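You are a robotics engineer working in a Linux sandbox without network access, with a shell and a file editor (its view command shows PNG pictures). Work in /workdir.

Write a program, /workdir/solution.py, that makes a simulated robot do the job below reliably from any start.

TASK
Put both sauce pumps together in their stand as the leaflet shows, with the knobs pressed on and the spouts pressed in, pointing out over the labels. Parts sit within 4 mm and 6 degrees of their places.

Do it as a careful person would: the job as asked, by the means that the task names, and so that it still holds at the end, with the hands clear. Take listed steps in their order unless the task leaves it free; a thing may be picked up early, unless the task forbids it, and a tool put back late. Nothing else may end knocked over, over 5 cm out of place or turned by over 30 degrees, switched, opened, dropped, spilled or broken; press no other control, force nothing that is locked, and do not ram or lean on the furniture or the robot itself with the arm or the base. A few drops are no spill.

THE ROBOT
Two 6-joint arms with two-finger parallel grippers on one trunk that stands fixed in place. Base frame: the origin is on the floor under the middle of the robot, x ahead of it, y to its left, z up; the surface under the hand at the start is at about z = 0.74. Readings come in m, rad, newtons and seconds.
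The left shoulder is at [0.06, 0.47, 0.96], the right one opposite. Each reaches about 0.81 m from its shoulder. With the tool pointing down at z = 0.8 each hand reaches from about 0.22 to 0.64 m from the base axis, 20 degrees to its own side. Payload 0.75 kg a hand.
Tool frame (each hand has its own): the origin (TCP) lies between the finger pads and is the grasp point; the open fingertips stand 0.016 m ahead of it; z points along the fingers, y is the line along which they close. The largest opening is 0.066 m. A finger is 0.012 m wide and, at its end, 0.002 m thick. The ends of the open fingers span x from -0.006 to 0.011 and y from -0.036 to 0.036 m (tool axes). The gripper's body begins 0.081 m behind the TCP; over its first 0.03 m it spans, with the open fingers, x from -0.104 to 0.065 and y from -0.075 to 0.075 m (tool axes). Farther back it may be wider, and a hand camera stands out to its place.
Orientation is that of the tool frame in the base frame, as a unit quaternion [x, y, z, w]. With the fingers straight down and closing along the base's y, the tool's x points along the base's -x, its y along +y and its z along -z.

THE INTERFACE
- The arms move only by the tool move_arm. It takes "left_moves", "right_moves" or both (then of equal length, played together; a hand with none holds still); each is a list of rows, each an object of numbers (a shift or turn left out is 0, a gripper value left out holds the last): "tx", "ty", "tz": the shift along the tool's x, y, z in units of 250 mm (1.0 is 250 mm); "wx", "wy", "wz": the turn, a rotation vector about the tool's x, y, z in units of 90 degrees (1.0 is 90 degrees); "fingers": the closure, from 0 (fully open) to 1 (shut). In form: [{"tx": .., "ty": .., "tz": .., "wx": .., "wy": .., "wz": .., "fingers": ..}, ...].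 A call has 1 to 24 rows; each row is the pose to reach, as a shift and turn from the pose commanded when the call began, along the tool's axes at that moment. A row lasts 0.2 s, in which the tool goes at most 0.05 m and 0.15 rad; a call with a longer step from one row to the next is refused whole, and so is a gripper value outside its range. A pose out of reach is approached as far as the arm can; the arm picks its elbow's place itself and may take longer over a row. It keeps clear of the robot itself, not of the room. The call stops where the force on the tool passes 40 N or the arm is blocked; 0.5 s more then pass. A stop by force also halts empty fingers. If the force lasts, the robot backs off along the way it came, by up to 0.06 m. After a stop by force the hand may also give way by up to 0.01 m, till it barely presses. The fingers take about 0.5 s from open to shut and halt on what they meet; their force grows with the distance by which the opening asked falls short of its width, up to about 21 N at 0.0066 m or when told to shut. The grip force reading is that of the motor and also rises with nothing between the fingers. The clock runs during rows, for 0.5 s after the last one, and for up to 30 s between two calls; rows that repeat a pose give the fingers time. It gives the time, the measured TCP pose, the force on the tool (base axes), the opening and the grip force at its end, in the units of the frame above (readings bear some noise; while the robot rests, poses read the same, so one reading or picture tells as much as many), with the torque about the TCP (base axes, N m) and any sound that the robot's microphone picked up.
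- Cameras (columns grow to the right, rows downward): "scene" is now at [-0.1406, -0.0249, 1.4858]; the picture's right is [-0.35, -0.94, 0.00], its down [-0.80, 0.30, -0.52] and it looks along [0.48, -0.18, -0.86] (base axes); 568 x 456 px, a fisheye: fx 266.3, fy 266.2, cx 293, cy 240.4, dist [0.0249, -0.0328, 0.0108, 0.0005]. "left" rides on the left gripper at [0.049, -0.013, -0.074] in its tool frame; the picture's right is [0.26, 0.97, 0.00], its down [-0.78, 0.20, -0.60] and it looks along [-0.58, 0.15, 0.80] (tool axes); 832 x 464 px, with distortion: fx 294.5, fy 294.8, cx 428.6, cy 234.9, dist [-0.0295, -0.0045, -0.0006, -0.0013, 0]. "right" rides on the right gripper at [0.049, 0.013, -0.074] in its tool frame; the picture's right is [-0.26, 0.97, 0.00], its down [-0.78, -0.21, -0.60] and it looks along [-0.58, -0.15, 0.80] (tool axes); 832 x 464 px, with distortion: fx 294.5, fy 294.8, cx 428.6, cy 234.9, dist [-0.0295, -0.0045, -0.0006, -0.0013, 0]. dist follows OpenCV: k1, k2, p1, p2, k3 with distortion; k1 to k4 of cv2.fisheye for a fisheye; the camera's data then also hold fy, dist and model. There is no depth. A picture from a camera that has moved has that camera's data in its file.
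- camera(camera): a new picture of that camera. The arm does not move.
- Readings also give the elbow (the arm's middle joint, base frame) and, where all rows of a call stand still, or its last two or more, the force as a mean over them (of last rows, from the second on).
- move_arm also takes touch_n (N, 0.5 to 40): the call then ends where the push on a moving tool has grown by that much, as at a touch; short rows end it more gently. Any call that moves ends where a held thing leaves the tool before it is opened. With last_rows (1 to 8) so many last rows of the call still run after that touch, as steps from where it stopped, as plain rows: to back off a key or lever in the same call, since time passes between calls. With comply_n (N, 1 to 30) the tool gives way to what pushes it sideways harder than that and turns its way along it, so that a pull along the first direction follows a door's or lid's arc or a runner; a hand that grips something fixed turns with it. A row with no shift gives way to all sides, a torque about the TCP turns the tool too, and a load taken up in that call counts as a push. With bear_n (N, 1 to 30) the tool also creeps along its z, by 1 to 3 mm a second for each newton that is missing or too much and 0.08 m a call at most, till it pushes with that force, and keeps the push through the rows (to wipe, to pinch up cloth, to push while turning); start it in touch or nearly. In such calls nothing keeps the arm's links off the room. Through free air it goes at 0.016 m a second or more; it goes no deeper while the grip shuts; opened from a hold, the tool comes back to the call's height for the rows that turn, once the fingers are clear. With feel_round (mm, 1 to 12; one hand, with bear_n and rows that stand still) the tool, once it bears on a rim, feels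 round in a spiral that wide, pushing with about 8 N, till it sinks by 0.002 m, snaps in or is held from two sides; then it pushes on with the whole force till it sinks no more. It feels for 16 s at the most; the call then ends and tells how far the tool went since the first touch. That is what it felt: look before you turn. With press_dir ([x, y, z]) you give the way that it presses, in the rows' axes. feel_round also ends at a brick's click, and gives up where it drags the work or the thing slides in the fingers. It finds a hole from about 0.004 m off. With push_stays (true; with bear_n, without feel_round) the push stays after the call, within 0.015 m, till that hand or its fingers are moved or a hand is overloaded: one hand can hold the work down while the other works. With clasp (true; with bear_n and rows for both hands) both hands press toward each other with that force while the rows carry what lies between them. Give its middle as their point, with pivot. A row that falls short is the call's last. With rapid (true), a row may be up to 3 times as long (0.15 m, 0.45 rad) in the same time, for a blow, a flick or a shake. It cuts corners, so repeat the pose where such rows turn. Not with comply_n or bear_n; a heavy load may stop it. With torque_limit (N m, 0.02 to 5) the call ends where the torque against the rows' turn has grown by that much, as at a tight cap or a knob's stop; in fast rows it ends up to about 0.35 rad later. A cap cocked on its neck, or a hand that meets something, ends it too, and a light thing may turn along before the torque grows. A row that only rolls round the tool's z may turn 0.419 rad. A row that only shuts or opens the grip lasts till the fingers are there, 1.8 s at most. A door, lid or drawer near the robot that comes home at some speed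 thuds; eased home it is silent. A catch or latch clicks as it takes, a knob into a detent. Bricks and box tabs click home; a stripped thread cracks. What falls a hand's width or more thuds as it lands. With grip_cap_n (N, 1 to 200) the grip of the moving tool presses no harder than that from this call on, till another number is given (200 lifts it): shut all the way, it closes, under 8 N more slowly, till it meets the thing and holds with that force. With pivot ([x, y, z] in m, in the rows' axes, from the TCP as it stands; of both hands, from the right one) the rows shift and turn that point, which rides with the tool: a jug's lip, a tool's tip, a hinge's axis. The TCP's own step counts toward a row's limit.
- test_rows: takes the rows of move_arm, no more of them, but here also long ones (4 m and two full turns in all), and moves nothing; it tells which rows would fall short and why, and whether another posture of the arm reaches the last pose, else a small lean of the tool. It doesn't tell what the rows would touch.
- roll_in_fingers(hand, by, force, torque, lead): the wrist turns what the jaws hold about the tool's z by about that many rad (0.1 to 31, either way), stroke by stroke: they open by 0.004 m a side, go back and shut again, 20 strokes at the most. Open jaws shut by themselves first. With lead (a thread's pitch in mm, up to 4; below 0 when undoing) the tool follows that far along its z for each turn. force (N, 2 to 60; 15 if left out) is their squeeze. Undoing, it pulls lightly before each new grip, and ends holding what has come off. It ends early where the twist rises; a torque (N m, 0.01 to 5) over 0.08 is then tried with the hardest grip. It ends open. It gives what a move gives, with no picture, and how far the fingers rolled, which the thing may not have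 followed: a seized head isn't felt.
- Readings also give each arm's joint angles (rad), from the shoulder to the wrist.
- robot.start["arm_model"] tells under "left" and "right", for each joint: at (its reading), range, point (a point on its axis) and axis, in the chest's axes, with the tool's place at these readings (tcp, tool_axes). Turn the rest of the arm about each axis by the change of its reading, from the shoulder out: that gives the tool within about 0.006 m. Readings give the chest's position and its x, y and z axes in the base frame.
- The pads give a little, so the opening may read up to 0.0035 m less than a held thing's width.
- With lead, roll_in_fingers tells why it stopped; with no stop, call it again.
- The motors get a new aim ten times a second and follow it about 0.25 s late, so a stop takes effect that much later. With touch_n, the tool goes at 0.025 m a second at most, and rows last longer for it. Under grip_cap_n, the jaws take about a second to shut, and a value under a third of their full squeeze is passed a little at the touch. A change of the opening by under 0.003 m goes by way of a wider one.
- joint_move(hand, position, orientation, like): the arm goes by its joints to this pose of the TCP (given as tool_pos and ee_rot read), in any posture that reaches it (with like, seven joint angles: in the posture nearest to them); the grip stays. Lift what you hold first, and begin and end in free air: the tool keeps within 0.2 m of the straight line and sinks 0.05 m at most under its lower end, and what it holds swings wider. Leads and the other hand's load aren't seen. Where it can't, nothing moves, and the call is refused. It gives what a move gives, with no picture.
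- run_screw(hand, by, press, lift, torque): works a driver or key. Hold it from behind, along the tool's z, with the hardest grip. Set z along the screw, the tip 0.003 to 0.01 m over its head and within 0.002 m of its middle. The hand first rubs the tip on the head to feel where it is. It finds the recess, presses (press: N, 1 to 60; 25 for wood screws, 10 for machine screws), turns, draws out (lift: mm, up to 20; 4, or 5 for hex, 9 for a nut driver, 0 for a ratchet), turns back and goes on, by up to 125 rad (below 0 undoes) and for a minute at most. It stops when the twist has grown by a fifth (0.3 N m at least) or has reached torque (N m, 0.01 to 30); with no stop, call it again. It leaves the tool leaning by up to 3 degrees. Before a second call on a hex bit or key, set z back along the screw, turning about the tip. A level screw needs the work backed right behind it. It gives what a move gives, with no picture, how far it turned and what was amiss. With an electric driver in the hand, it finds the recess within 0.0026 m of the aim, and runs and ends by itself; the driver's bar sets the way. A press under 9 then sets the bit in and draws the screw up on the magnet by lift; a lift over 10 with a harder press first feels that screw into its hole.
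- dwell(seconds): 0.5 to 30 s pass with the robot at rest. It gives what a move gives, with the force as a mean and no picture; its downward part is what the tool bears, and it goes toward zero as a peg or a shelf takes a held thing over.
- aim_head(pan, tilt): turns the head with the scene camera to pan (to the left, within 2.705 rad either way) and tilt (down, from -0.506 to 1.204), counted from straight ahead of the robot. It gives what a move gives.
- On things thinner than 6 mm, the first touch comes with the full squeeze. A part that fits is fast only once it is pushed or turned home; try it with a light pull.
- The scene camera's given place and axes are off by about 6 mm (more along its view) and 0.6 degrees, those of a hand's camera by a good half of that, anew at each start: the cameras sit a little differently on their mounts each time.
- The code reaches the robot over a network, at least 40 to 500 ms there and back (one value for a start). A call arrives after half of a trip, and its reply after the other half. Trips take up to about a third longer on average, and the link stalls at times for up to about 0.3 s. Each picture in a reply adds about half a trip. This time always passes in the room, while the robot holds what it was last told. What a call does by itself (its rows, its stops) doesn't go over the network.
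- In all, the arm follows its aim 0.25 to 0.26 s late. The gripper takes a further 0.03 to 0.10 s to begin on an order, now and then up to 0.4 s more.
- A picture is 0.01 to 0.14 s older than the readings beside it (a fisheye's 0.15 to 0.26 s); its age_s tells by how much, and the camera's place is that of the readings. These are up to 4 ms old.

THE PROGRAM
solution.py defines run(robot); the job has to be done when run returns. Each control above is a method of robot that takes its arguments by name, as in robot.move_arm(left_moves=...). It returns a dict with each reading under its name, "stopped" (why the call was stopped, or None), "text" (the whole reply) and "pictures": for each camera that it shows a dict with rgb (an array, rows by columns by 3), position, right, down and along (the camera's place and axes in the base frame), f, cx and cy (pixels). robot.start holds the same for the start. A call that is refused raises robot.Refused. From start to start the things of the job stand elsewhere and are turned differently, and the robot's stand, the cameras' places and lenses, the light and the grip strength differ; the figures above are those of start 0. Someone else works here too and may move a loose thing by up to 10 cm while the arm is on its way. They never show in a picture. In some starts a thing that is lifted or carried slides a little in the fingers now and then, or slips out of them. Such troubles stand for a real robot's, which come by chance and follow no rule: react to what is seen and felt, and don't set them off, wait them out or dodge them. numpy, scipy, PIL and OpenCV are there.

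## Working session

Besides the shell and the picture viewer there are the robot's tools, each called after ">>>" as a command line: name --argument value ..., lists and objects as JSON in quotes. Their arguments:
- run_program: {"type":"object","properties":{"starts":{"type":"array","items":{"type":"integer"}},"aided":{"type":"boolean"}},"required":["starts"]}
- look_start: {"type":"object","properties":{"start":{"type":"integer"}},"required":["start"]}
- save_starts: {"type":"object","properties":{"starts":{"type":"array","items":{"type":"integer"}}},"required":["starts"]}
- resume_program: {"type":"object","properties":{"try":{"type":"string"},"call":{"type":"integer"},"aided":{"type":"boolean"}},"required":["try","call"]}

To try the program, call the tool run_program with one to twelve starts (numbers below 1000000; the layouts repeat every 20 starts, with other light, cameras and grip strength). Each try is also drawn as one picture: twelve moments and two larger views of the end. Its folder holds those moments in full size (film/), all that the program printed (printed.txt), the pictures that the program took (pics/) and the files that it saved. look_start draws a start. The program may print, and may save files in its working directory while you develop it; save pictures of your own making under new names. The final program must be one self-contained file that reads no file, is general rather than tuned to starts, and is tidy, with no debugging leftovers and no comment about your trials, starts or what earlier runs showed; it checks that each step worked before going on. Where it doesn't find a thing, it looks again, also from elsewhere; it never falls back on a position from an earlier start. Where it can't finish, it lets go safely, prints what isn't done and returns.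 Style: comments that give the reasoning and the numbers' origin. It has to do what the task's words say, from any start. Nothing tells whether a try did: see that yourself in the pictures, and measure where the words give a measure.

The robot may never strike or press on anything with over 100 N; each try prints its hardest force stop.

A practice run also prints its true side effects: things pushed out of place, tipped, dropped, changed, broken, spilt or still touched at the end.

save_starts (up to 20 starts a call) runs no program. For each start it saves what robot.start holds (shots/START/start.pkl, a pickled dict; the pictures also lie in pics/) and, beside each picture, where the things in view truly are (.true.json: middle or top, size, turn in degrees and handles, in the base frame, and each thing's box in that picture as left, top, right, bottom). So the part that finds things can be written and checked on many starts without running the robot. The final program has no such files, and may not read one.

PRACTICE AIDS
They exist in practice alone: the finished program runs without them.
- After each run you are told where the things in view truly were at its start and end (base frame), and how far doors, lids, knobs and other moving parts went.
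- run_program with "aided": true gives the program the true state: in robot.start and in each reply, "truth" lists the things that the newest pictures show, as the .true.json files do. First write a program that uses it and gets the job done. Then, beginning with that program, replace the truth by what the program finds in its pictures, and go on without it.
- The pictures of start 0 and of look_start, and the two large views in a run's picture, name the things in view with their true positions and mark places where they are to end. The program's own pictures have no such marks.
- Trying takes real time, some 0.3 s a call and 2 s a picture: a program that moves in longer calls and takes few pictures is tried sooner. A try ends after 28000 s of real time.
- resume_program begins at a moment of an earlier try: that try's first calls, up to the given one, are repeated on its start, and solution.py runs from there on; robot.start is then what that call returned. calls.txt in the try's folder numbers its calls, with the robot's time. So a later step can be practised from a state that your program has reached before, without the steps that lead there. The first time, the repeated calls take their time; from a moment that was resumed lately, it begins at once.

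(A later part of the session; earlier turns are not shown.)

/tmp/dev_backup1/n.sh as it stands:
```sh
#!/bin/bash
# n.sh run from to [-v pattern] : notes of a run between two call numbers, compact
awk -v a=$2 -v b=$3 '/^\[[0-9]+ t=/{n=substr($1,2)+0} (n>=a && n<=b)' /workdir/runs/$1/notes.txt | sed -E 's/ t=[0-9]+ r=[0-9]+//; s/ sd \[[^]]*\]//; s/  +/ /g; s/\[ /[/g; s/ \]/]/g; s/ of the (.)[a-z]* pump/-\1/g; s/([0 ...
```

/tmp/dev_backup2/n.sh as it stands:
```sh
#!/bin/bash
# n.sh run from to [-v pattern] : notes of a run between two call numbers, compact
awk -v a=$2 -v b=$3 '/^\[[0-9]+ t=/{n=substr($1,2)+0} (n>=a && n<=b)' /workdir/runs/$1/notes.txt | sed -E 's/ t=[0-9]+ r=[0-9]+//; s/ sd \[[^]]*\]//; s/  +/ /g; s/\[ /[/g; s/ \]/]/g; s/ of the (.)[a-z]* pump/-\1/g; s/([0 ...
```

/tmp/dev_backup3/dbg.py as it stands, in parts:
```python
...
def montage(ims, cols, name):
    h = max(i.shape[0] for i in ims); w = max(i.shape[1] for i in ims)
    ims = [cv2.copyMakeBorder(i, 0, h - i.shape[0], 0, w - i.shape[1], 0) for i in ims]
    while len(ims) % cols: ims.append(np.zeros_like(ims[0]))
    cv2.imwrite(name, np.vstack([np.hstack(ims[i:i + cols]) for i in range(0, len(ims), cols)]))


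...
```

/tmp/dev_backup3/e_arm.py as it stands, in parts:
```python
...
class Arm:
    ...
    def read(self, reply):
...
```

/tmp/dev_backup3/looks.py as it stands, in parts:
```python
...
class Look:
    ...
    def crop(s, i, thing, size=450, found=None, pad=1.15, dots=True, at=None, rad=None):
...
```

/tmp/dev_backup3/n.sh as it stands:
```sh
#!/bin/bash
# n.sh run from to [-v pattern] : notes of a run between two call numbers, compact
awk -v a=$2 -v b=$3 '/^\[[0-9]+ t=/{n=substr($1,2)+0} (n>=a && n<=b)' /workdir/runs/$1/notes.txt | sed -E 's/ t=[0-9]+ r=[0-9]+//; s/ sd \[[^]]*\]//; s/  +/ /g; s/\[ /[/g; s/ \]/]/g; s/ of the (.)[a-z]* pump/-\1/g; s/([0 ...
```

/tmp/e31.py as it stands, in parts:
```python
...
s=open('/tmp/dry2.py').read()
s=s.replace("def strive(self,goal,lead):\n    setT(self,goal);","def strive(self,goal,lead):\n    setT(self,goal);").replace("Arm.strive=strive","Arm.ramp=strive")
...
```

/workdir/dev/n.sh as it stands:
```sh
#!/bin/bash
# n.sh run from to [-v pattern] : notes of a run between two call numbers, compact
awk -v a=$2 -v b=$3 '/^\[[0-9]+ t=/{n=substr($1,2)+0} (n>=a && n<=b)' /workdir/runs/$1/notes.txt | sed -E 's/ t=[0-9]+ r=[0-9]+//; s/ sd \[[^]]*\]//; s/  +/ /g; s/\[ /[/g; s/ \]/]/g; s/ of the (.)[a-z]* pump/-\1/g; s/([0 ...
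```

>>> run_program --starts '[10,11,12,13,14,15,16,17,18,19,20,21]' --aided true

```text
start 10: the program ran to its end; ended at 1094 s after 645 calls; force stops 0; side effects: none; picture: runs/018_start10/film.png
truly, at the start (base frame, m): pump stand middle [0.497, -0.036, 0.765], turned -95.0 degrees; red jar middle [0.65, 0.302, 0.791], turned -90.0 degrees; pump barrel middle [0.676, 0.228, 0.788], turned -90.0 degrees; valve ball middle [0.456, 0.151, 0.762], turned -90.0 degrees; pump spring middle [0.531, 0.151, 0.762], turned -90.0 degrees; red piston middle [0.661, -0.248, 0.784], turned -97.0 degrees; pump lid middle [0.505, 0.301, 0.756], turned -90.0 degrees; yellow jar middle [0.629, -0.395, 0.791], turned -97.0 degrees; pump barrel middle [0.663, -0.324, 0.788], turned -97.0 degrees; valve ball middle [0.453, -0.224, 0.762], turned -97.0 degrees; pump spring middle [0.527, -0.233, 0.762], turned -97.0 degrees; yellow piston middle [0.666, 0.153, 0.784], turned -90.0 degrees; pump lid middle [0.485, -0.379, 0.756], turned -97.0 degrees; pump spout middle [0.569, 0.22, 0.77], turned -90.0 degrees; red knob middle [0.455, -0.293, 0.756], turned -97.0 degrees; pump spout middle [0.558, -0.305, 0.77], turned -97.0 degrees
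truly, at the end (base frame, m): pump stand middle [0.486, -0.036, 0.765], turned -91.0 degrees; red jar middle [0.486, 0.014, 0.795], turned -91.0 degrees; red piston middle [0.485, 0.014, 0.85], turned -59.0 degrees; pump lid middle [0.486, 0.013, 0.848], turned -91.0 degrees; yellow jar middle [0.484, -0.085, 0.795], turned -91.0 degrees; yellow piston middle [0.484, -0.085, 0.85], turned -123.0 degrees; pump lid middle [0.484, -0.084, 0.848], turned -91.0 degrees; pump spout middle [0.433, 0.014, 0.873], turned -92.0 degrees; red knob middle [0.485, 0.014, 0.894], turned -119.0 degrees; pump spout middle [0.432, -0.083, 0.873], turned -91.0 degrees; yellow knob middle [0.484, -0.085, 0.894], turned -169.0 degrees; sauce pump set parts tray middle [0.552, -0.316, 0.762], turned -97.0 degrees; sauce pump set parts tray middle [0.566, 0.232, 0.762], turned -90.0 degrees
Both pumps are together.

start 11: the program ran to its end; ended at 1281 s after 652 calls; force stops 0; side effects: none; picture: runs/018_start11/film.png
truly, at the start (base frame, m): pump stand middle [0.515, -0.065, 0.765], turned -77.0 degrees; red jar middle [0.651, 0.312, 0.791], turned -90.0 degrees; pump barrel middle [0.676, 0.237, 0.788], turned -90.0 degrees; valve ball middle [0.456, 0.163, 0.762], turned -90.0 degrees; pump spring middle [0.531, 0.163, 0.762], turned -90.0 degrees; red piston middle [0.675, -0.25, 0.784], turned -90.0 degrees; pump lid middle [0.506, 0.313, 0.756], turned -90.0 degrees; yellow jar middle [0.66, -0.4, 0.791], turned -90.0 degrees; pump barrel middle [0.685, -0.325, 0.788], turned -90.0 degrees; valve ball middle [0.465, -0.25, 0.762], turned -90.0 degrees; pump spring middle [0.54, -0.25, 0.762], turned -90.0 degrees; yellow piston middle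 [0.666, 0.162, 0.784], turned -90.0 degrees; pump lid middle [0.515, -0.4, 0.756], turned -90.0 degrees; pump spout middle [0.57, 0.23, 0.77], turned -90.0 degrees; red knob middle [0.475, -0.318, 0.756], turned -90.0 degrees; pump spout middle [0.579, -0.318, 0.77], turned -90.0 degrees
truly, at the end (base frame, m): pump stand middle [0.501, -0.061, 0.765], turned -91.0 degrees; red jar middle [0.501, -0.011, 0.795], turned -91.0 degrees; red piston middle [0.5, -0.011, 0.85], turned -44.0 degrees; pump lid middle [0.501, -0.012, 0.848], turned -91.0 degrees; yellow jar middle [0.499, -0.11, 0.795], turned -91.0 degrees; yellow piston middle [0.498, -0.109, 0.85], turned -118.0 degrees; pump lid middle [0.498, -0.109, 0.848], turned -91.0 degrees; pump spout middle [0.448, -0.01, 0.873], turned -91.0 degrees; red knob middle [0.5, -0.011, 0.894], turned -104.0 degrees; pump spout middle [0.446, -0.107, 0.874], turned -92.0 degrees; yellow knob middle [0.498, -0.109, 0.894], turned -64.0 degrees; sauce pump set parts tray middle [0.575, -0.33, 0.762], turned -90.0 degrees; sauce pump set parts tray middle [0.566, 0.243, 0.762], turned -90.0 degrees
Both pumps are together.

start 12: the program ran to its end; ended at 1008 s after 545 calls; force stops 0; side effects: none; picture: runs/018_start12/film.png
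truly, at the start (base frame, m): pump stand middle [0.514, -0.06, 0.765], turned -107.0 degrees; red jar middle [0.66, 0.3, 0.791], turned -90.0 degrees; pump barrel middle [0.685, 0.225, 0.788], turned -90.0 degrees; valve ball middle [0.465, 0.15, 0.762], turned -90.0 degrees; pump spring middle [0.54, 0.15, 0.762], turned -90.0 degrees; red piston middle [0.641, -0.266, 0.784], turned -90.0 degrees; pump lid middle [0.515, 0.3, 0.756], turned -90.0 degrees; yellow jar middle [0.626, -0.416, 0.791], turned -90.0 degrees; pump barrel middle [0.651, -0.341, 0.788], turned -90.0 degrees; valve ball middle [0.431, -0.267, 0.762], turned -90.0 degrees; pump spring middle [0.506, -0.267, 0.762], turned -90.0 degrees; yellow piston middle [0.675, 0.15, 0.784], turned -90.0 degrees; pump lid middle [0.481, -0.417, 0.756], turned -90.0 degrees; pump spout middle [0.579, 0.218, 0.77], turned -90.0 degrees; red knob middle [0.441, -0.335, 0.756], turned -90.0 degrees; pump spout middle [0.545, -0.335, 0.77], turned -90.0 degrees
truly, at the end (base frame, m): pump stand middle [0.504, -0.061, 0.765], turned -90.0 degrees; red jar middle [0.503, -0.012, 0.795], turned -90.0 degrees; red piston middle [0.502, -0.013, 0.85], turned -58.0 degrees; pump lid middle [0.502, -0.013, 0.848], turned -90.0 degrees; yellow jar middle [0.502, -0.111, 0.795], turned -90.0 degrees; yellow piston middle [0.501, -0.111, 0.85], turned -121.0 degrees; pump lid middle [0.502, -0.11, 0.848], turned -90.0 degrees; pump spout middle [0.45, -0.013, 0.873], turned -91.0 degrees; red knob middle [0.502, -0.013, 0.894], turned -13.0 degrees; pump spout middle [0.449, -0.11, 0.873], turned -91.0 degrees; yellow knob middle [0.501, -0.111, 0.894], turned -63.0 degrees; sauce pump set parts tray middle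 [0.541, -0.347, 0.762], turned -90.0 degrees; sauce pump set parts tray middle [0.575, 0.23, 0.762], turned -90.0 degrees
Both pumps are together.

start 13: the program ran to its end; ended at 1062 s after 574 calls; force stops 0; side effects: none; picture: runs/018_start13/film.png
truly, at the start (base frame, m): pump stand middle [0.606, -0.063, 0.765], turned -93.0 degrees; red jar middle [0.651, 0.295, 0.791], turned -90.0 degrees; pump barrel middle [0.676, 0.219, 0.788], turned -90.0 degrees; valve ball middle [0.455, 0.145, 0.762], turned -90.0 degrees; pump spring middle [0.53, 0.145, 0.762], turned -90.0 degrees; red piston middle [0.623, -0.251, 0.784], turned -85.0 degrees; pump lid middle [0.506, 0.295, 0.756], turned -90.0 degrees; yellow jar middle [0.622, -0.402, 0.791], turned -85.0 degrees; pump barrel middle [0.64, -0.325, 0.788], turned -85.0 degrees; valve ball middle [0.414, -0.271, 0.762], turned -85.0 degrees; pump spring middle [0.489, -0.264, 0.762], turned -85.0 degrees; yellow piston middle [0.665, 0.145, 0.784], turned -90.0 degrees; pump lid middle [0.478, -0.415, 0.756], turned -85.0 degrees; pump spout middle [0.569, 0.213, 0.77], turned -90.0 degrees; red knob middle [0.431, -0.337, 0.756], turned -85.0 degrees; pump spout middle [0.534, -0.328, 0.77], turned -85.0 degrees
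truly, at the end (base frame, m): pump stand middle [0.597, -0.063, 0.765], turned -91.0 degrees; red jar middle [0.597, -0.014, 0.795], turned -91.0 degrees; red piston middle [0.596, -0.014, 0.85], turned -42.0 degrees; pump lid middle [0.596, -0.015, 0.848], turned -91.0 degrees; yellow jar middle [0.596, -0.112, 0.795], turned -91.0 degrees; yellow piston middle [0.595, -0.112, 0.85], turned -124.0 degrees; pump lid middle [0.595, -0.111, 0.848], turned -91.0 degrees; pump spout middle [0.544, -0.014, 0.873], turned -90.0 degrees; red knob middle [0.596, -0.014, 0.894], turned 18.0 degrees; pump spout middle [0.543, -0.111, 0.873], turned -90.0 degrees; yellow knob middle [0.595, -0.112, 0.894], turned -64.0 degrees; sauce pump set parts tray middle [0.531, -0.34, 0.762], turned -85.0 degrees; sauce pump set parts tray middle [0.566, 0.225, 0.762], turned -90.0 degrees
Both pumps are together.

start 14: the program ran to its end; ended at 952 s after 546 calls; force stops 0; side effects: none; picture: runs/018_start14/film.png
truly, at the start (base frame, m): pump stand middle [0.521, -0.047, 0.765], turned -114.0 degrees; red jar middle [0.66, 0.3, 0.791], turned -90.0 degrees; pump barrel middle [0.685, 0.225, 0.788], turned -90.0 degrees; valve ball middle [0.465, 0.15, 0.762], turned -90.0 degrees; pump spring middle [0.54, 0.15, 0.762], turned -90.0 degrees; red piston middle [0.654, -0.253, 0.784], turned -93.0 degrees; pump lid middle [0.515, 0.3, 0.756], turned -90.0 degrees; yellow jar middle [0.632, -0.402, 0.791], turned -93.0 degrees; pump barrel middle [0.661, -0.328, 0.788], turned -93.0 degrees; valve ball middle [0.444, -0.243, 0.762], turned -93.0 degrees; pump spring middle [0.519, -0.247, 0.762], turned -93.0 degrees; yellow piston middle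 [0.675, 0.15, 0.784], turned -90.0 degrees; pump lid middle [0.488, -0.395, 0.756], turned -93.0 degrees; pump spout middle [0.579, 0.218, 0.77], turned -90.0 degrees; red knob middle [0.451, -0.312, 0.756], turned -93.0 degrees; pump spout middle [0.555, -0.316, 0.77], turned -93.0 degrees
truly, at the end (base frame, m): pump stand middle [0.511, -0.046, 0.765], turned -95.0 degrees; red jar middle [0.515, 0.003, 0.795], turned -95.0 degrees; red piston middle [0.514, 0.003, 0.85], turned -62.0 degrees; pump lid middle [0.514, 0.002, 0.848], turned -95.0 degrees; yellow jar middle [0.506, -0.095, 0.795], turned -95.0 degrees; yellow piston middle [0.505, -0.094, 0.85], turned -117.0 degrees; pump lid middle [0.505, -0.094, 0.848], turned -95.0 degrees; pump spout middle [0.462, 0.008, 0.873], turned -96.0 degrees; red knob middle [0.514, 0.003, 0.894], turned -106.0 degrees; pump spout middle [0.453, -0.089, 0.873], turned -96.0 degrees; yellow knob middle [0.505, -0.094, 0.894], turned -85.0 degrees; sauce pump set parts tray middle [0.55, -0.328, 0.762], turned -93.0 degrees; sauce pump set parts tray middle [0.575, 0.231, 0.762], turned -90.0 degrees
Both pumps are together.

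start 15: the program ran to its end; ended at 1289 s after 784 calls; force stops 0; side effects: none; picture: runs/018_start15/film.png
truly, at the start (base frame, m): pump stand middle [0.583, -0.064, 0.765], turned -104.0 degrees; red jar middle [0.66, 0.3, 0.791], turned -90.0 degrees; pump barrel middle [0.685, 0.225, 0.788], turned -90.0 degrees; valve ball middle [0.465, 0.15, 0.762], turned -90.0 degrees; pump spring middle [0.54, 0.15, 0.762], turned -90.0 degrees; red piston middle [0.667, -0.249, 0.784], turned -88.0 degrees; pump lid middle [0.515, 0.3, 0.756], turned -90.0 degrees; yellow jar middle [0.657, -0.4, 0.791], turned -88.0 degrees; pump barrel middle [0.679, -0.324, 0.788], turned -88.0 degrees; valve ball middle [0.457, -0.256, 0.762], turned -88.0 degrees; pump spring middle [0.532, -0.254, 0.762], turned -88.0 degrees; yellow piston middle [0.675, 0.15, 0.784], turned -90.0 degrees; pump lid middle [0.512, -0.405, 0.756], turned -88.0 degrees; pump spout middle [0.579, 0.218, 0.77], turned -90.0 degrees; red knob middle [0.469, -0.324, 0.756], turned -88.0 degrees; pump spout middle [0.573, -0.321, 0.77], turned -88.0 degrees
truly, at the end (base frame, m): pump stand middle [0.57, -0.063, 0.765], turned -91.0 degrees; red jar middle [0.57, -0.014, 0.795], turned -91.0 degrees; red piston middle [0.569, -0.015, 0.85], turned -45.0 degrees; pump lid middle [0.569, -0.015, 0.848], turned -91.0 degrees; yellow jar middle [0.568, -0.112, 0.795], turned -91.0 degrees; yellow piston middle [0.568, -0.112, 0.85], turned -109.0 degrees; pump lid middle [0.568, -0.112, 0.848], turned -91.0 degrees; pump spout middle [0.517, -0.015, 0.873], turned -90.0 degrees; red knob middle [0.569, -0.015, 0.894], turned 2.0 degrees; pump spout middle [0.516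, -0.11, 0.873], turned -92.0 degrees; yellow knob middle [0.568, -0.112, 0.894], turned -89.0 degrees; sauce pump set parts tray middle [0.569, -0.333, 0.762], turned -88.0 degrees; sauce pump set parts tray middle [0.577, 0.229, 0.762], turned -90.0 degrees
Both pumps are together.

start 16: the program ran to its end; ended at 1013 s after 574 calls; force stops 0; side effects: none; picture: runs/018_start16/film.png
truly, at the start (base frame, m): pump stand middle [0.538, -0.062, 0.765], turned -77.0 degrees; red jar middle [0.657, 0.303, 0.791], turned -91.0 degrees; pump barrel middle [0.68, 0.227, 0.788], turned -91.0 degrees; valve ball middle [0.459, 0.157, 0.762], turned -91.0 degrees; pump spring middle [0.534, 0.155, 0.762], turned -91.0 degrees; red piston middle [0.655, -0.254, 0.784], turned -92.0 degrees; pump lid middle [0.512, 0.306, 0.756], turned -91.0 degrees; yellow jar middle [0.635, -0.404, 0.791], turned -92.0 degrees; pump barrel middle [0.662, -0.33, 0.788], turned -92.0 degrees; valve ball middle [0.445, -0.246, 0.762], turned -92.0 degrees; pump spring middle [0.52, -0.249, 0.762], turned -92.0 degrees; yellow piston middle [0.669, 0.152, 0.784], turned -91.0 degrees; pump lid middle [0.49, -0.398, 0.756], turned -92.0 degrees; pump spout middle [0.574, 0.222, 0.77], turned -91.0 degrees; red knob middle [0.453, -0.315, 0.756], turned -92.0 degrees; pump spout middle [0.556, -0.319, 0.77], turned -92.0 degrees
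truly, at the end (base frame, m): pump stand middle [0.526, -0.062, 0.765], turned -90.0 degrees; red jar middle [0.525, -0.013, 0.795], turned -90.0 degrees; red piston middle [0.524, -0.012, 0.85], turned -54.0 degrees; pump lid middle [0.524, -0.013, 0.848], turned -90.0 degrees; yellow jar middle [0.525, -0.111, 0.795], turned -90.0 degrees; yellow piston middle [0.524, -0.11, 0.85], turned -122.0 degrees; pump lid middle [0.525, -0.11, 0.848], turned -90.0 degrees; pump spout middle [0.473, -0.013, 0.873], turned -90.0 degrees; red knob middle [0.524, -0.012, 0.894], turned -101.0 degrees; pump spout middle [0.473, -0.11, 0.874], turned -89.0 degrees; yellow knob middle [0.524, -0.11, 0.894], turned -77.0 degrees; sauce pump set parts tray middle [0.552, -0.331, 0.762], turned -92.0 degrees; sauce pump set parts tray middle [0.571, 0.235, 0.762], turned -91.0 degrees
Both pumps are together.

start 17: the program ran to its end; ended at 815 s after 525 calls; force stops 0; side effects: none; picture: runs/018_start17/film.png
truly, at the start (base frame, m): pump stand middle [0.519, -0.05, 0.765], turned -69.0 degrees; red jar middle [0.66, 0.3, 0.791], turned -90.0 degrees; pump barrel middle [0.685, 0.225, 0.788], turned -90.0 degrees; valve ball middle [0.465, 0.15, 0.762], turned -90.0 degrees; pump spring middle [0.54, 0.15, 0.762], turned -90.0 degrees; red piston middle [0.675, -0.25, 0.784], turned -90.0 degrees; pump lid middle [0.515, 0.3, 0.756], turned -90.0 degrees; yellow jar middle [0.66, -0.4, 0.791], turned -90.0 degrees; pump barrel middle [0.685, -0.325, 0.788], turned -90.0 degrees; valve ball middle [0.465, -0.25, 0.762], turned -90.0 degrees; pump spring middle [0.54, -0.25, 0.762], turned -90.0 degrees; yellow piston middle [0.675, 0.15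, 0.784], turned -90.0 degrees; pump lid middle [0.515, -0.4, 0.756], turned -90.0 degrees; pump spout middle [0.579, 0.218, 0.77], turned -90.0 degrees; red knob middle [0.475, -0.318, 0.756], turned -90.0 degrees; pump spout middle [0.579, -0.318, 0.77], turned -90.0 degrees
truly, at the end (base frame, m): pump stand middle [0.413, -0.048, 0.765], turned -90.0 degrees; red jar middle [0.413, 0.001, 0.795], turned -90.0 degrees; pump barrel middle [0.413, 0.001, 0.796], turned -164.0 degrees; red piston middle [0.675, -0.25, 0.784], turned -90.0 degrees; pump lid middle [0.515, 0.3, 0.756], turned -90.0 degrees; yellow jar middle [0.413, -0.098, 0.795], turned -90.0 degrees; pump barrel middle [0.413, -0.098, 0.796], turned -18.0 degrees; pump spring middle [0.316, -0.321, 0.751], turned -91.0 degrees; yellow piston middle [0.675, 0.15, 0.784], turned -90.0 degrees; pump lid middle [0.515, -0.4, 0.756], turned -90.0 degrees; pump spout middle [0.579, 0.218, 0.77], turned -90.0 degrees; red knob middle [0.475, -0.318, 0.756], turned -90.0 degrees; pump spout middle [0.579, -0.318, 0.77], turned -90.0 degrees; yellow knob middle [0.475, 0.218, 0.756], turned -90.0 degrees; sauce pump set parts tray middle [0.575, -0.33, 0.762], turned -90.0 degrees; sauce pump set parts tray middle [0.575, 0.23, 0.762], turned -90.0 degrees
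Stopped: the spring of the yellow pump does not enter the barrel of the yellow pump.
Not in place: spring of the yellow pump, piston of the red pump, piston of the yellow pump, lid of the red pump, lid of the yellow pump, spout of the red pump, spout of the yellow pump, knob of the red pump, knob of the yellow pump.

start 18: the program ran to its end; ended at 1090 s after 671 calls; force stops 0; side effects: none; picture: runs/018_start18/film.png
truly, at the start (base frame, m): pump stand middle [0.597, -0.048, 0.765], turned -112.0 degrees; red jar middle [0.66, 0.3, 0.791], turned -90.0 degrees; pump barrel middle [0.685, 0.225, 0.788], turned -90.0 degrees; valve ball middle [0.465, 0.15, 0.762], turned -90.0 degrees; pump spring middle [0.54, 0.15, 0.762], turned -90.0 degrees; red piston middle [0.647, -0.241, 0.784], turned -90.0 degrees; pump lid middle [0.515, 0.3, 0.756], turned -90.0 degrees; yellow jar middle [0.633, -0.391, 0.791], turned -90.0 degrees; pump barrel middle [0.658, -0.316, 0.788], turned -90.0 degrees; valve ball middle [0.437, -0.243, 0.762], turned -90.0 degrees; pump spring middle [0.512, -0.242, 0.762], turned -90.0 degrees; yellow piston middle [0.675, 0.15, 0.784], turned -90.0 degrees; pump lid middle [0.488, -0.392, 0.756], turned -90.0 degrees; pump spout middle [0.579, 0.218, 0.77], turned -90.0 degrees; red knob middle [0.448, -0.311, 0.756], turned -90.0 degrees; pump spout middle [0.552, -0.31, 0.77], turned -90.0 degrees
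truly, at the end (base frame, m): pump stand middle [0.583, -0.048, 0.765], turned -93.0 degrees; red jar middle [0.584, 0.001, 0.795], turned -93.0 degrees; red piston middle [0.584, 0.001, 0.85], turned -45.0 degrees; pump lid middle [0.584, 0.0, 0.848], turned -93.0 degrees; yellow jar middle [0.58, -0.097, 0.795], turned -93.0 degrees; yellow piston middle [0.579, -0.097, 0.85], turned -127.0 degrees; pump lid middle [0.579, -0.096, 0.848], turned -93.0 degrees; pump spout middle [0.531, 0.003, 0.873], turned -92.0 degrees; red knob middle [0.584, 0.001, 0.894], turned -105.0 degrees; pump spout middle [0.527, -0.094, 0.873], turned -92.0 degrees; yellow knob middle [0.579, -0.097, 0.894], turned -172.0 degrees; sauce pump set parts tray middle [0.548, -0.322, 0.762], turned -90.0 degrees; sauce pump set parts tray middle [0.575, 0.23, 0.762], turned -90.0 degrees
Both pumps are together.

start 19: the program ran to its end; ended at 957 s after 553 calls; force stops 0; side effects: none; picture: runs/018_start19/film.png
truly, at the start (base frame, m): pump stand middle [0.607, -0.045, 0.765], turned -74.0 degrees; red jar middle [0.66, 0.3, 0.791], turned -90.0 degrees; pump barrel middle [0.685, 0.225, 0.788], turned -90.0 degrees; valve ball middle [0.465, 0.15, 0.762], turned -90.0 degrees; pump spring middle [0.54, 0.15, 0.762], turned -90.0 degrees; red piston middle [0.66, -0.25, 0.784], turned -92.0 degrees; pump lid middle [0.515, 0.3, 0.756], turned -90.0 degrees; yellow jar middle [0.64, -0.399, 0.791], turned -92.0 degrees; pump barrel middle [0.668, -0.325, 0.788], turned -92.0 degrees; valve ball middle [0.451, -0.242, 0.762], turned -92.0 degrees; pump spring middle [0.525, -0.245, 0.762], turned -92.0 degrees; yellow piston middle [0.675,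 0.15, 0.784], turned -90.0 degrees; pump lid middle [0.495, -0.394, 0.756], turned -92.0 degrees; pump spout middle [0.579, 0.218, 0.77], turned -90.0 degrees; red knob middle [0.458, -0.311, 0.756], turned -92.0 degrees; pump spout middle [0.562, -0.314, 0.77], turned -92.0 degrees
truly, at the end (base frame, m): pump stand middle [0.597, -0.045, 0.765], turned -90.0 degrees; red jar middle [0.596, 0.004, 0.795], turned -90.0 degrees; red piston middle [0.595, 0.004, 0.85], turned -57.0 degrees; pump lid middle [0.596, 0.004, 0.848], turned -90.0 degrees; yellow jar middle [0.597, -0.094, 0.795], turned -90.0 degrees; yellow piston middle [0.596, -0.094, 0.85], turned -123.0 degrees; pump lid middle [0.596, -0.093, 0.848], turned -90.0 degrees; pump spout middle [0.543, 0.003, 0.873], turned -90.0 degrees; red knob middle [0.595, 0.004, 0.894], turned -101.0 degrees; pump spout middle [0.544, -0.093, 0.873], turned -90.0 degrees; yellow knob middle [0.596, -0.094, 0.894], turned -63.0 degrees; sauce pump set parts tray middle [0.557, -0.327, 0.762], turned -92.0 degrees; sauce pump set parts tray middle [0.575, 0.23, 0.762], turned -90.0 degrees
Both pumps are together.

start 20: the program ran to its end; ended at 986 s after 552 calls; force stops 0; side effects: none; picture: runs/018_start20/film.png
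truly, at the start (base frame, m): pump stand middle [0.525, -0.061, 0.765], turned -106.0 degrees; red jar middle [0.66, 0.3, 0.791], turned -90.0 degrees; pump barrel middle [0.685, 0.225, 0.788], turned -90.0 degrees; valve ball middle [0.465, 0.15, 0.762], turned -90.0 degrees; pump spring middle [0.54, 0.15, 0.762], turned -90.0 degrees; red piston middle [0.675, -0.25, 0.784], turned -90.0 degrees; pump lid middle [0.515, 0.3, 0.756], turned -90.0 degrees; yellow jar middle [0.66, -0.4, 0.791], turned -90.0 degrees; pump barrel middle [0.685, -0.325, 0.788], turned -90.0 degrees; valve ball middle [0.465, -0.25, 0.762], turned -90.0 degrees; pump spring middle [0.54, -0.25, 0.762], turned -90.0 degrees; yellow piston middle [0.675, 0.15, 0.784], turned -90.0 degrees; pump lid middle [0.515, -0.4, 0.756], turned -90.0 degrees; pump spout middle [0.579, 0.218, 0.77], turned -90.0 degrees; red knob middle [0.475, -0.318, 0.756], turned -90.0 degrees; pump spout middle [0.579, -0.318, 0.77], turned -90.0 degrees
truly, at the end (base frame, m): pump stand middle [0.513, -0.062, 0.765], turned -92.0 degrees; red jar middle [0.513, -0.013, 0.795], turned -92.0 degrees; red piston middle [0.512, -0.013, 0.85], turned -60.0 degrees; pump lid middle [0.513, -0.013, 0.848], turned -92.0 degrees; yellow jar middle [0.51, -0.111, 0.795], turned -92.0 degrees; yellow piston middle [0.509, -0.11, 0.85], turned -124.0 degrees; pump lid middle [0.51, -0.11, 0.848], turned -92.0 degrees; pump spout middle [0.46, -0.013, 0.873], turned -90.0 degrees; red knob middle [0.512, -0.013, 0.894], turned -14.0 degrees; pump spout middle [0.458, -0.109, 0.873], turned -92.0 degrees; yellow knob middle [0.509, -0.11, 0.894], turned -169.0 degrees; sauce pump set parts tray middle [0.575,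 -0.33, 0.762], turned -90.0 degrees; sauce pump set parts tray middle [0.575, 0.23, 0.762], turned -90.0 degrees
Both pumps are together.

start 21: the program ran to its end; ended at 1051 s after 547 calls; force stops 0; side effects: none; picture: runs/018_start21/film.png
truly, at the start (base frame, m): pump stand middle [0.546, -0.052, 0.765], turned -85.0 degrees; red jar middle [0.645, 0.307, 0.791], turned -87.0 degrees; pump barrel middle [0.674, 0.234, 0.788], turned -87.0 degrees; valve ball middle [0.459, 0.146, 0.762], turned -87.0 degrees; pump spring middle [0.534, 0.151, 0.762], turned -87.0 degrees; red piston middle [0.661, -0.256, 0.784], turned -89.0 degrees; pump lid middle [0.5, 0.299, 0.756], turned -87.0 degrees; yellow jar middle [0.65, -0.407, 0.791], turned -89.0 degrees; pump barrel middle [0.673, -0.331, 0.788], turned -89.0 degrees; valve ball middle [0.451, -0.261, 0.762], turned -89.0 degrees; pump spring middle [0.526, -0.259, 0.762], turned -89.0 degrees; yellow piston middle [0.669, 0.159, 0.784], turned -87.0 degrees; pump lid middle [0.505, -0.41, 0.756], turned -89.0 degrees; pump spout middle [0.569, 0.221, 0.77], turned -87.0 degrees; red knob middle [0.463, -0.329, 0.756], turned -89.0 degrees; pump spout middle [0.567, -0.326, 0.77], turned -89.0 degrees
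truly, at the end (base frame, m): pump stand middle [0.534, -0.054, 0.765], turned -90.0 degrees; red jar middle [0.533, -0.005, 0.795], turned -90.0 degrees; red piston middle [0.532, -0.005, 0.85], turned -41.0 degrees; pump lid middle [0.532, -0.006, 0.848], turned -90.0 degrees; yellow jar middle [0.534, -0.103, 0.795], turned -90.0 degrees; yellow piston middle [0.533, -0.103, 0.85], turned -122.0 degrees; pump lid middle [0.533, -0.102, 0.848], turned -90.0 degrees; pump spout middle [0.48, -0.006, 0.873], turned -90.0 degrees; red knob middle [0.532, -0.005, 0.894], turned 5.0 degrees; pump spout middle [0.481, -0.102, 0.874], turned -90.0 degrees; yellow knob middle [0.533, -0.103, 0.894], turned -167.0 degrees; sauce pump set parts tray middle [0.563, -0.338, 0.762], turned -89.0 degrees; sauce pump set parts tray middle [0.564, 0.233, 0.762], turned -87.0 degrees
Both pumps are together.
```

```bash
cd /workdir; cat > /tmp/trb.sh <<'E'
#!/bin/bash
# trb.sh NNN : mishaps of a batch
for d in /workdir/runs/$1_start*; do r=$(basename $d); echo "$r: $(/workdir/dev/n.sh $r 0 9999 | awk '/=====/{k=$3} /TROUBLE|turn over|swivel|making room/{sub(/^\[/,"",$1); sub(/\]/,"",$1); printf "%s@%s ", k, $1; $1=""; printf "%s; ", substr($0,2,48)} /!!!/&&!/snap/{printf "%s%s%s; ", k, $1, substr($0,index($0,"!!!")+3,25)}' | sed -E 's/TROUBLE /T/g; s/ is not where it was/ gone/g; s/the //g')"; done
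E
chmod +x /tmp/trb.sh; /tmp/trb.sh 018
```

```text
018_start10: jar-r@36 T0 jar-r gone; jar-r[47] stopped in row 6 (left h; jar-r@47 T1 jar-r gone; barrel-r@162 T0 barrel-r does not enter jar-r; ball-y[277] heard: thud; knob-r@565 T0 knob-r does not enter piston-r; 
018_start11: lid-y@456 T0 lid-y does not enter jar-y; 
018_start12: 
018_start13: @38 T0 stand is not at work place; 
018_start14: jar-y@66 T0 jar-y gone; ball-y[221] heard: thud; 
018_start15: barrel-y@139 T0 barrel-y gone; barrel-y[140] stopped in row 1 (right ; barrel-y@140 T1 stopped in row 1 (right hand): hel; ball-r@240 T0 ball-r does not enter barrel-r; ball-r@278 T1 ball-r does not enter barrel-r; piston-y@475 T0 piston-y does not enter barrel; knob-y[678] stopped in row 6 (left h; knob-y@678 T0 knob-y gone; knob-y[679] stopped in row 1 (left h; knob-y@679 T1 stopped in row 1 (left hand): held; knob-y@728 T2 knob-y does not enter piston-y; 
018_start16: jar-y@68 T0 jar-y gone; 
018_start17: spring-y@303 T0 spring-y does not enter barrel; spring-y@341 T1 spring-y does not enter barrel; spring-y@379 T2 spring-y does not enter barrel; spring-y@402 T3 spring-y gone; spring-y@428 turn over right [0.2 -0.3 0.7] [90. -105. 11.7 1; spring-y@444 T4 spring-y gone; spring-y@502 T5 spring-y does not enter barrel; 
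018_start18: @37 T0 stand is not at work place; ball-r[218] heard: thud; ball-y[242] heard: thud; spring-y@319 T0 spring-y does not enter barrel; spring-y@361 T1 spring-y does not enter barrel; spring-y@364 turn over right [0.2 -0.3 0.7] [0. 0. 4.2 4.5]; spring-y@372 T2 spring-y gone; 
018_start19: ball-y[222] heard: thud; 
018_start20: 
018_start21: 
```

```bash
cd /workdir; dev/n.sh 018_start17 262 345 'hand |truth|needed|^ |^<|^$|barrel-r|ball-|jar-|spring-r' | cut -c1-170 | head -75
```

```text
[262] lifted, gap 0.0225
[265] grip [0.8 0.1 1.2 0.6 -1.0 0.0] [0.4 304.1]
[265] seen [-2.5 0.0 26.7] [0.5 -0.5 0.] pad [0.6 1. 29.8]
[266] down 0.0 [0.2 -1. -0.6] [-1. 0.2 1.1]
[268] grip [0.6 0.7 -1.2 0.8 -0.5 0.0] [0.3 246.1]
[268] seen [1.1 0.3 4.7] [0.7 -0.6 0.] pad [-0.1 0.4 31.0]
[269] down 5.9 [0.7 -0.1 6.5] [-3.6 -3.4 -0.2]
[270] down 0.0 [-0.3 -0.4 -1.3] [-1.8 -1.2 0.8]
[271] down 0.0 [0.2 0.0 1.2] [1.1 0.5 1.2]
[274] grip [0.3 0.4 -0.1 0.5 -0.8 -0.0] [0.3 235.1]
[274] seen [1.4 1.5 -11.3] [0.0 -0.3 -0.] pad [-0.5 0.0 31.2]
[275] down 0.0 [0.6 0.8 0.9] [-0.3 0.2 -3.3]
[277] grip [0.3 0.4 -0.5 -0.1 -0.3 0.0] [0.3 234.1]
[277] seen [0.3 0.4 7.4] [0.3 -0.8 -0.] pad [-0.9 -0.2 31.8]
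[278] down 7.3 [0.6 0.9 7.8] [-3.3 -3.4 0.3]
[279] down 0.0 [1.2 0.5 1.3] [0. 0.9 1.1]
[280] down 0.0 [1.7 0.6 1.1] [0.4 0.1 0.8]
[283] grip [-0.3 -0.4 0.3 0.7 -0.6 0.0] [0.4 199.3]
[283] seen [1.9 2.3 -10.4] [-0.1 -0.8 -0.0] pad [-0.5 0.0 31.5]
[284] down 0.0 [1.5 0.8 2.0] [2.2 0.6 -2.4]
[286] grip [0.0 0.0 -0.3 1.0 -1.7 -0.0] [0.3 229.6]
[286] seen [2.6 -0.0 9.0] [2.3 -2.0 0.0] pad [-0.5 0.0 31.9]
[287] down 10.8 [-0.5 0.4 11.2] [-4.5 -3.8 -0.4]
[288] down 5.4 [0.0 -0.1 6.0] [0.4 0.7 1.7]
[289] down 0.0 [1.0 0.5 1.9] [2. 3. 6.3]
[290] down 0.0 [2.0 1.4 4.7] [0.4 0.2 6.4]
[293] grip [-0.1 -0.2 0.4 1.2 -1.1 -0.0] [0.3 181.0]
[293] seen [3.7 4.5 -7.0] [0.7 -1.1 -0.0] pad [-0.3 0.2 31.6]
[294] down 0.0 [1.1 0.7 2.0] [1. 1.2 -1.4]
[296] grip [-0.2 -0.0 0.6 0.7 -0.5 0.0] [0.3 226.3]
[296] seen [0.4 -1.1 9.6] [1.9 -1.1 0.0] pad [-0.0 0.2 31.0]
[297] down 11.2 [0.0 -0.3 12.0] [-3.7 -4.2 0.1]
[298] down 5.6 [-0.0 0.1 5.6] [0.8 0.8 1.7]
[299] down 0.0 [1.3 0.9 3.5] [0.4 0. 7.]
[300] down 0.0 [1.3 0.9 6.4] [-0.1 1.2 6.2]
[303] grip [0.0 0.0 2.3 -0.3 0.1 -0.0] [0.2 183.5]
[303] seen [2.8 3.0 -5.6] [-0.4 0.3 0.] pad [-0.0 0.1 28.7]
[303] TROUBLE 0 the spring-y does not enter the barrel-y
[303] Traceback (most recent call last):
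[303] all barrel [410 -101 797] t5; valve ball [412 -99 765] t53; spring [410 -101 854] t30
[306] ===== spring-y
[306] plan right lean 9.0 [0.8 0.9 0.8 0.0 1.5 0.0] [0.8 0.9 0.9 0.0 1.4 0.0]
[309] grip [-0.3 -0.5 2.0 -0.7 1. -0.0] [0.3 245.0]
[309] seen [-1.2 -2.1 29.2] [-0.1 0.6 0.] pad [0.4 0.6 26.6]
[310] down 0.0 [1.6 -0.3 0.3] [-0.3 -0.3 1.3]
[312] grip [-0.2 0.1 1.2 -0.3 0.3 -0.0] [0.3 211.2]
[312] seen [0.2 -0.1 8.1] [-0.3 0.3 0.] pad [0.7 0.4 25.4]
[313] down 7.5 [0.4 0.6 8.3] [5.2 6.7 -0.5]
[314] down 0.0 [2.1 2.0 6.8] [-0.5 -0.1 10.2]
[317] grip [-0.4 0.2 -0.5 0.5 -0.5 0.0] [0.3 188.3]
[317] seen [3.4 3.5 0.6] [1.0 -0.9 0.0] pad [1.0 0.0 25.9]
[318] down 0.0 [0.1 0.3 0.7] [1. -0.3 -2.6]
[320] grip [-0.8 0.1 0.7 0.5 -1.2 -0.0] [0.3 203.2]
[320] seen [-0.5 0.0 8.2] [0.9 -1.6 0.0] pad [1.6 -0.3 25.2]
[321] down 7.7 [0.2 -0.3 8.3] [-4.6 -4.7 0.]
[322] down 0.0 [1.2 1.5 6.8] [1.4 2. 9.7]
[325] grip [-0.1 0.1 -0.2 0.5 -0.3 -0.0] [0.3 197.2]
[325] seen [1.4 2.9 -0.2] [0.4 -0.5 -0.] pad [1.6 -0.6 25.4]
[326] down 0.0 [-0.4 0.0 0.3] [0.7 0.8 -2.3]
[328] grip [-0. -0.0 0.0 -0.1 -0.0 0.0] [0.3 213.7]
[328] seen [-0.2 0.0 7.6] [0.0 -0.1 -0.] pad [1.7 -0.5 25.4]
[329] down 7.3 [-0.5 0.6 8.4] [-0.8 1.2 2.3]
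[330] down 0.0 [0.7 1.1 5.0] [2.3 3. 8.8]
[333] grip [-0.4 0.2 -0.4 0.4 -1.1 -0.] [0.2 201.0]
[333] seen [1.7 2.3 0.8] [0.9 -1.3 0.] pad [1.9 -0.9 25.8]
[334] down 0.0 [0.4 -0.7 -0.0] [-4.1 -4.5 0.1]
[336] grip [-0.2 -0.1 0.6 -0.2 -0.4 -0.0] [0.3 216.4]
[336] seen [0.5 -1.0 7.6] [-0.2 -0.3 0.] pad [2.2 -0.7 25.2]
[337] down 7.4 [-0.5 0.0 8.6] [0.3 0.4 4.7]
[338] down 0.0 [0.6 0.6 4.0] [1.1 0.4 7.8]
[341] grip [0.1 -0.0 -0.2 -0.5 0.1 0.0] [0.3 217.3]
[341] seen [1.1 2.5 -2.3] [-1.2 0.1 0.0] pad [2.1 -0.6 25.5]
[341] TROUBLE 1 the spring-y does not enter the barrel-y
[341] Traceback (most recent call last):
[341] all barrel [411 -100 797] t3; valve ball [412 -99 765] t54; spring [409 -103 856] t45
```

```bash
cd /workdir; export OMP_NUM_THREADS=1; for s in 10 11 12 13 14 15 16 17 18 19 20 21; do echo -n "$s: "; grep -E 'needed.*spring' runs/018_start$s/notes.txt | sed -E 's/.*spring of the (.)[a-z]* pump \[ *([0-9.]+).*/\1\2/; s/0\././' | head -24 | tr '\n' ' '; echo; done; cat > /tmp/v1.py <<'E'
exec(open('/workdir/dev/looks.py').read())
ims=[]
for run,c,name in [a.split(':') for a in sys.argv[2:]]:
    L=Look(run,int(c))
    for i in range(len(L.views)): ims.append(L.crop(i,L[name.replace('-',' ')],size=380,pad=1.6,dots=os.environ.get('D','1')=='1'))
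montage(ims,int(sys.argv[1]),'/workdir/m1.png')
E
python /tmp/v1.py 4 018_start17:265:spring-yellow 018_start17:268:spring-yellow 018_start17:283:spring-yellow 018_start17:303:spring-yellow
```

```text
10: r.63 r.54 r.45 r.41 r.5 y.6 y.52 y.49 y.42 y.5 
11: r.51 r.55 r.43 r.41 r.54 y.56 y.47 y.39 y.33 y.37 
12: r.57 r.6 r.46 r.47 r.54 y.56 y.48 y.45 y.37 y.44 y.45 y.5 
13: r.57 r.59 r.43 r.36 r.38 y.57 y.53 y.42 y.37 y.47 
14: r.51 r.49 r.42 r.38 r.51 y.65 y.55 y.47 y.31 y.47 
15: r.55 r.57 r.41 r.38 r.5 r.4 r.49 y.52 y.44 y.46 y.29 y.4 
16: r.53 r.52 r.47 r.43 r.45 y.59 y.55 y.37 y.39 y.5 
17: r.6 r.59 r.5 r.49 r.54 y.6 y.49 y.44 y.36 y.38 y.35 y.44 y.39 y.37 y.33 y.29 y.31 y.3 y.3 y.31 y.36 y.35 y.29 y.31 
18: r.5 r.56 r.47 r.37 r.43 y.54 y.5 y.44 y.41 y.42 y.45 y.51 y.44 y.46 y.4 y.42 y.4 y.34 y.41 y.52 y.52 y.44 y.5 y.46 
19: r.62 r.6 r.47 r.42 r.52 y.57 y.52 y.43 y.38 y.43 y.4 y.48 
20: r.56 r.56 r.46 r.39 r.45 y.57 y.47 y.37 y.3 y.4 
21: r.59 r.57 r.46 r.39 r.49 r.53 r.51 y.53 y.43 y.4 y.31 y.38 
```

View /workdir/m1.png

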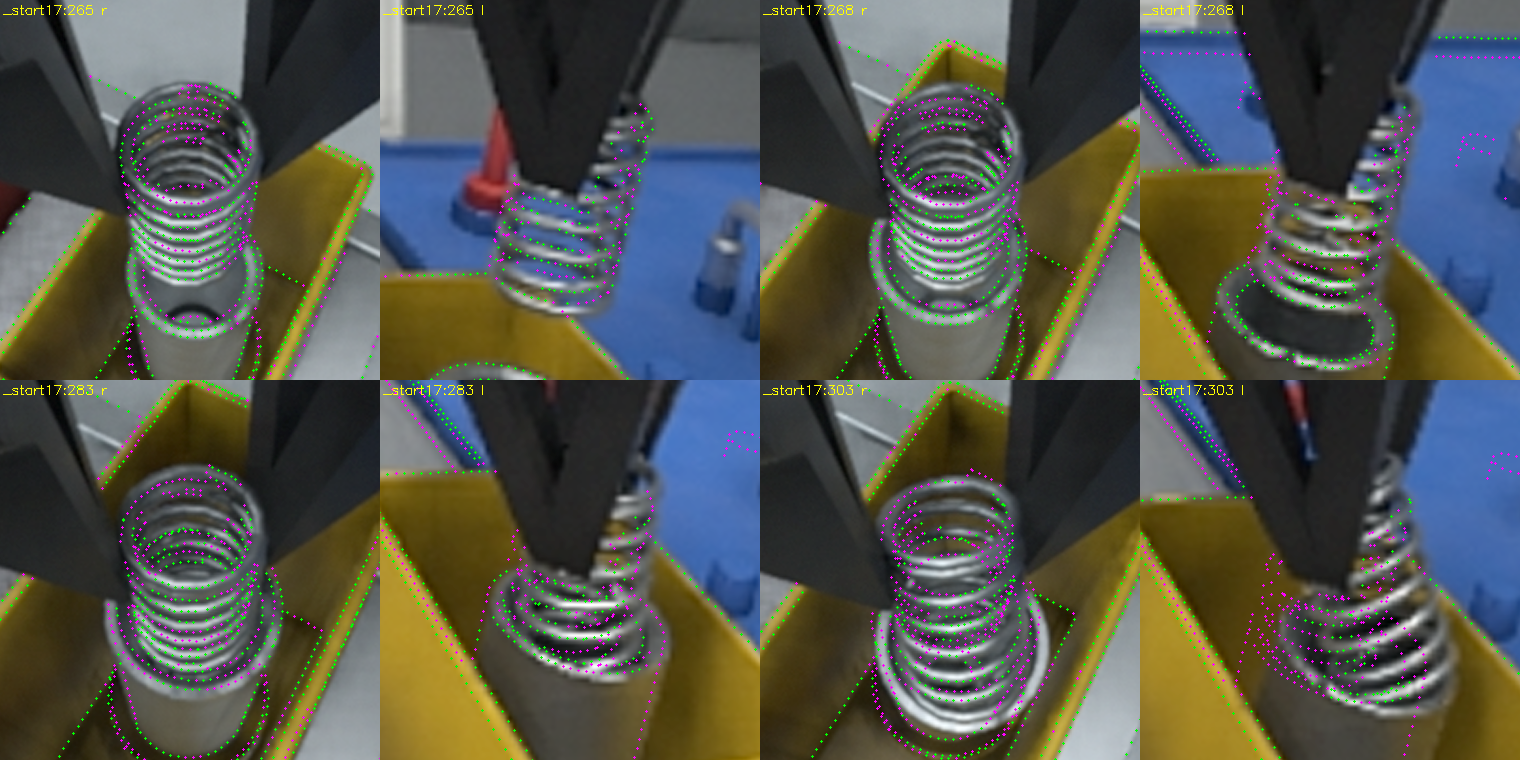

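```bash
cd /workdir; F='hand |truth|needed|^ |^<|^$|^\[[0-9]+\] [a-z]+-[ry] |grip|Traceback|stand \['; echo ball15; dev/n.sh 018_start15 205 240 "$F" | cut -c1-120 | grep -E 'seen|down|TROUBLE|plan' | sed 's/ pad.*//' | head -24 | paste - - ; echo knob10; dev/n.sh 018_start10 520 590 "$F" | cut -c1-120 | grep -E 'seen|down|TROUBLE|plan|press|!!!' | sed 's/ pad.*//' | head -40 | paste - -
```

```text
ball15
[209] seen [-0.2 -1.7 27.9] [-0.1 -0.3 -0.]	[210] down 0.0 [2.1 -0.4 4.1] [0.2 -0.9 1.3]
[212] seen [3.0 -1.2 10.1] [-0.5 -0.6 -0.]	[213] down 5.6 [0.4 0.6 6.5] [-2.1 3.5 -0.1]
[214] down 0.0 [1.8 -0.1 2.8] [0.9 -1.3 2.6]	[217] seen [3.5 -1.5 7.4] [-0.2 -0.8 -0.]
[218] down 0.0 [2.0 -1.2 4.8] [5.1 -7. -1.4]	[220] seen [2.6 -1.4 11.7] [0.0 -0.4 -0.]
[221] down 6.4 [1.3 -0.6 11.5] [4.3 -7.5 -1.]	[222] down 0.0 [1.7 -0.7 4.8] [0.7 -0.2 1.1]
[225] seen [2.4 -0.5 4.4] [-0.1 -0.8 -0.]	[226] down 0.0 [0.9 -0.6 -0.0] [-1.1 2.3 -2.3]
[228] seen [1.1 -0.8 6.5] [0.0 -0.2 -0.]	[229] down 0.0 [1.5 -0.8 6.0] [3.7 -4.2 1.2]
[232] seen [3.5 -1.7 11.0] [0.0 -0.8 -0.]	[233] down 0.0 [1. -2.0 4.7] [5.4 -8.3 -0.1]
[235] seen [1.2 -2.2 11.9] [-0.0 -0.1 -0.]	[236] down 6.5 [1.1 -0.6 13.3] [5.1 -7. -0.6]
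[237] down 0.0 [0.6 -0.1 4.0] [0. -0.6 0.7]	[240] seen [1.0 0.5 2.8] [-0.1 -0.3 0.]
[240] TROUBLE 0 the ball-r does not enter the barrel-r	
knob10
[521] plan right lean 20.0 [0.2 0.7 1.6 0.5 0.6 -1.6] [0.9 0.8 0.9 0.0 1.0 -0.1]	[533] seen [1.8 1.4 26.4] [-0.4 -1.3 -0.]
[534] down 0.0 [3.1 -0.3 1.8] [0.8 0.6 1.2]	[536] seen [3.3 0.0 8.6] [-0.5 -0.7 -0.]
[537] down 7.8 [2.7 0.1 11.5] [3.8 6.7 0.]	[538] down 0.0 [4.1 1.7 7.3] [1.5 0.8 8.3]
[541] seen [5.2 1.4 0.7] [0.3 -0.9 0.]	[542] down 0.0 [2.6 -0.8 0.1] [-0.2 -0.4 -3.1]
[544] seen [3.2 -1.0 7.1] [-0.3 -0.4 -0.]	[545] down 7.1 [3.3 -0.1 12.2] [1.7 2.3 0.7]
[546] down 0.0 [3.7 1.1 7.2] [1.5 1.3 8.2]	[549] seen [4.9 1.4 2.1] [0.3 -0.7 -0.]
[550] down 0.0 [3.3 -0.2 1.4] [3.6 4.2 -1.5]	[552] seen [3.7 -0.2 8.3] [0.2 -0.6 -0.]
[553] down 7.7 [2.8 -1.1 9.5] [0.8 0.5 1.9]	[554] down 0.0 [4.4 1.6 7.4] [2.4 2.2 11.8]
[557] seen [3.9 -0.1 0.7] [1.9 -1.7 0.0]	[558] down 0.0 [3.1 -1.4 0.4] [-3.3 -5.9 -0.8]
[560] seen [4.7 0.7 7.5] [-1.3 0.5 0.]	[561] down 7.2 [3.2 -0.5 8.8] [4.4 6.8 0.2]
[562] down 0.0 [4.2 1.5 7.5] [1.2 2.3 11.4]	[565] seen [4.0 -0.3 0.5] [1.8 -1.8 0.0]
[565] TROUBLE 0 the knob-r does not enter the piston-r	[568] plan right lean 21.0 [0.9 0.8 0.8 0.0 1.1 -0.1] [0.9 0.8 0.8 0.0 1.0 -0.1]
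[571] seen [4.5 1.2 26.0] [-1.6 0.3 0.]	[572] down 0.0 [2.0 -1.0 -0.3] [4.2 6.6 -0.9]
[574] seen [2.1 -1.1 6.7] [-0.5 -0.5 -0.]	[575] down 6.8 [1.5 0.4 7.9] [1.2 0.9 1.5]
[576] down 0.0 [1.4 0.1 2.5] [2.3 2.8 2.]	[577] !!! heard: snap
[577] down 0.0 [1.4 0.7 2.4] [-0.1 0.6 5.2]	[585] plan left lean 35.0 [-0.7 0.8 1.6 1.0 0.6 -1.8] [-1.0 0.9 0.8 -0.0 0.7 0.0]
```

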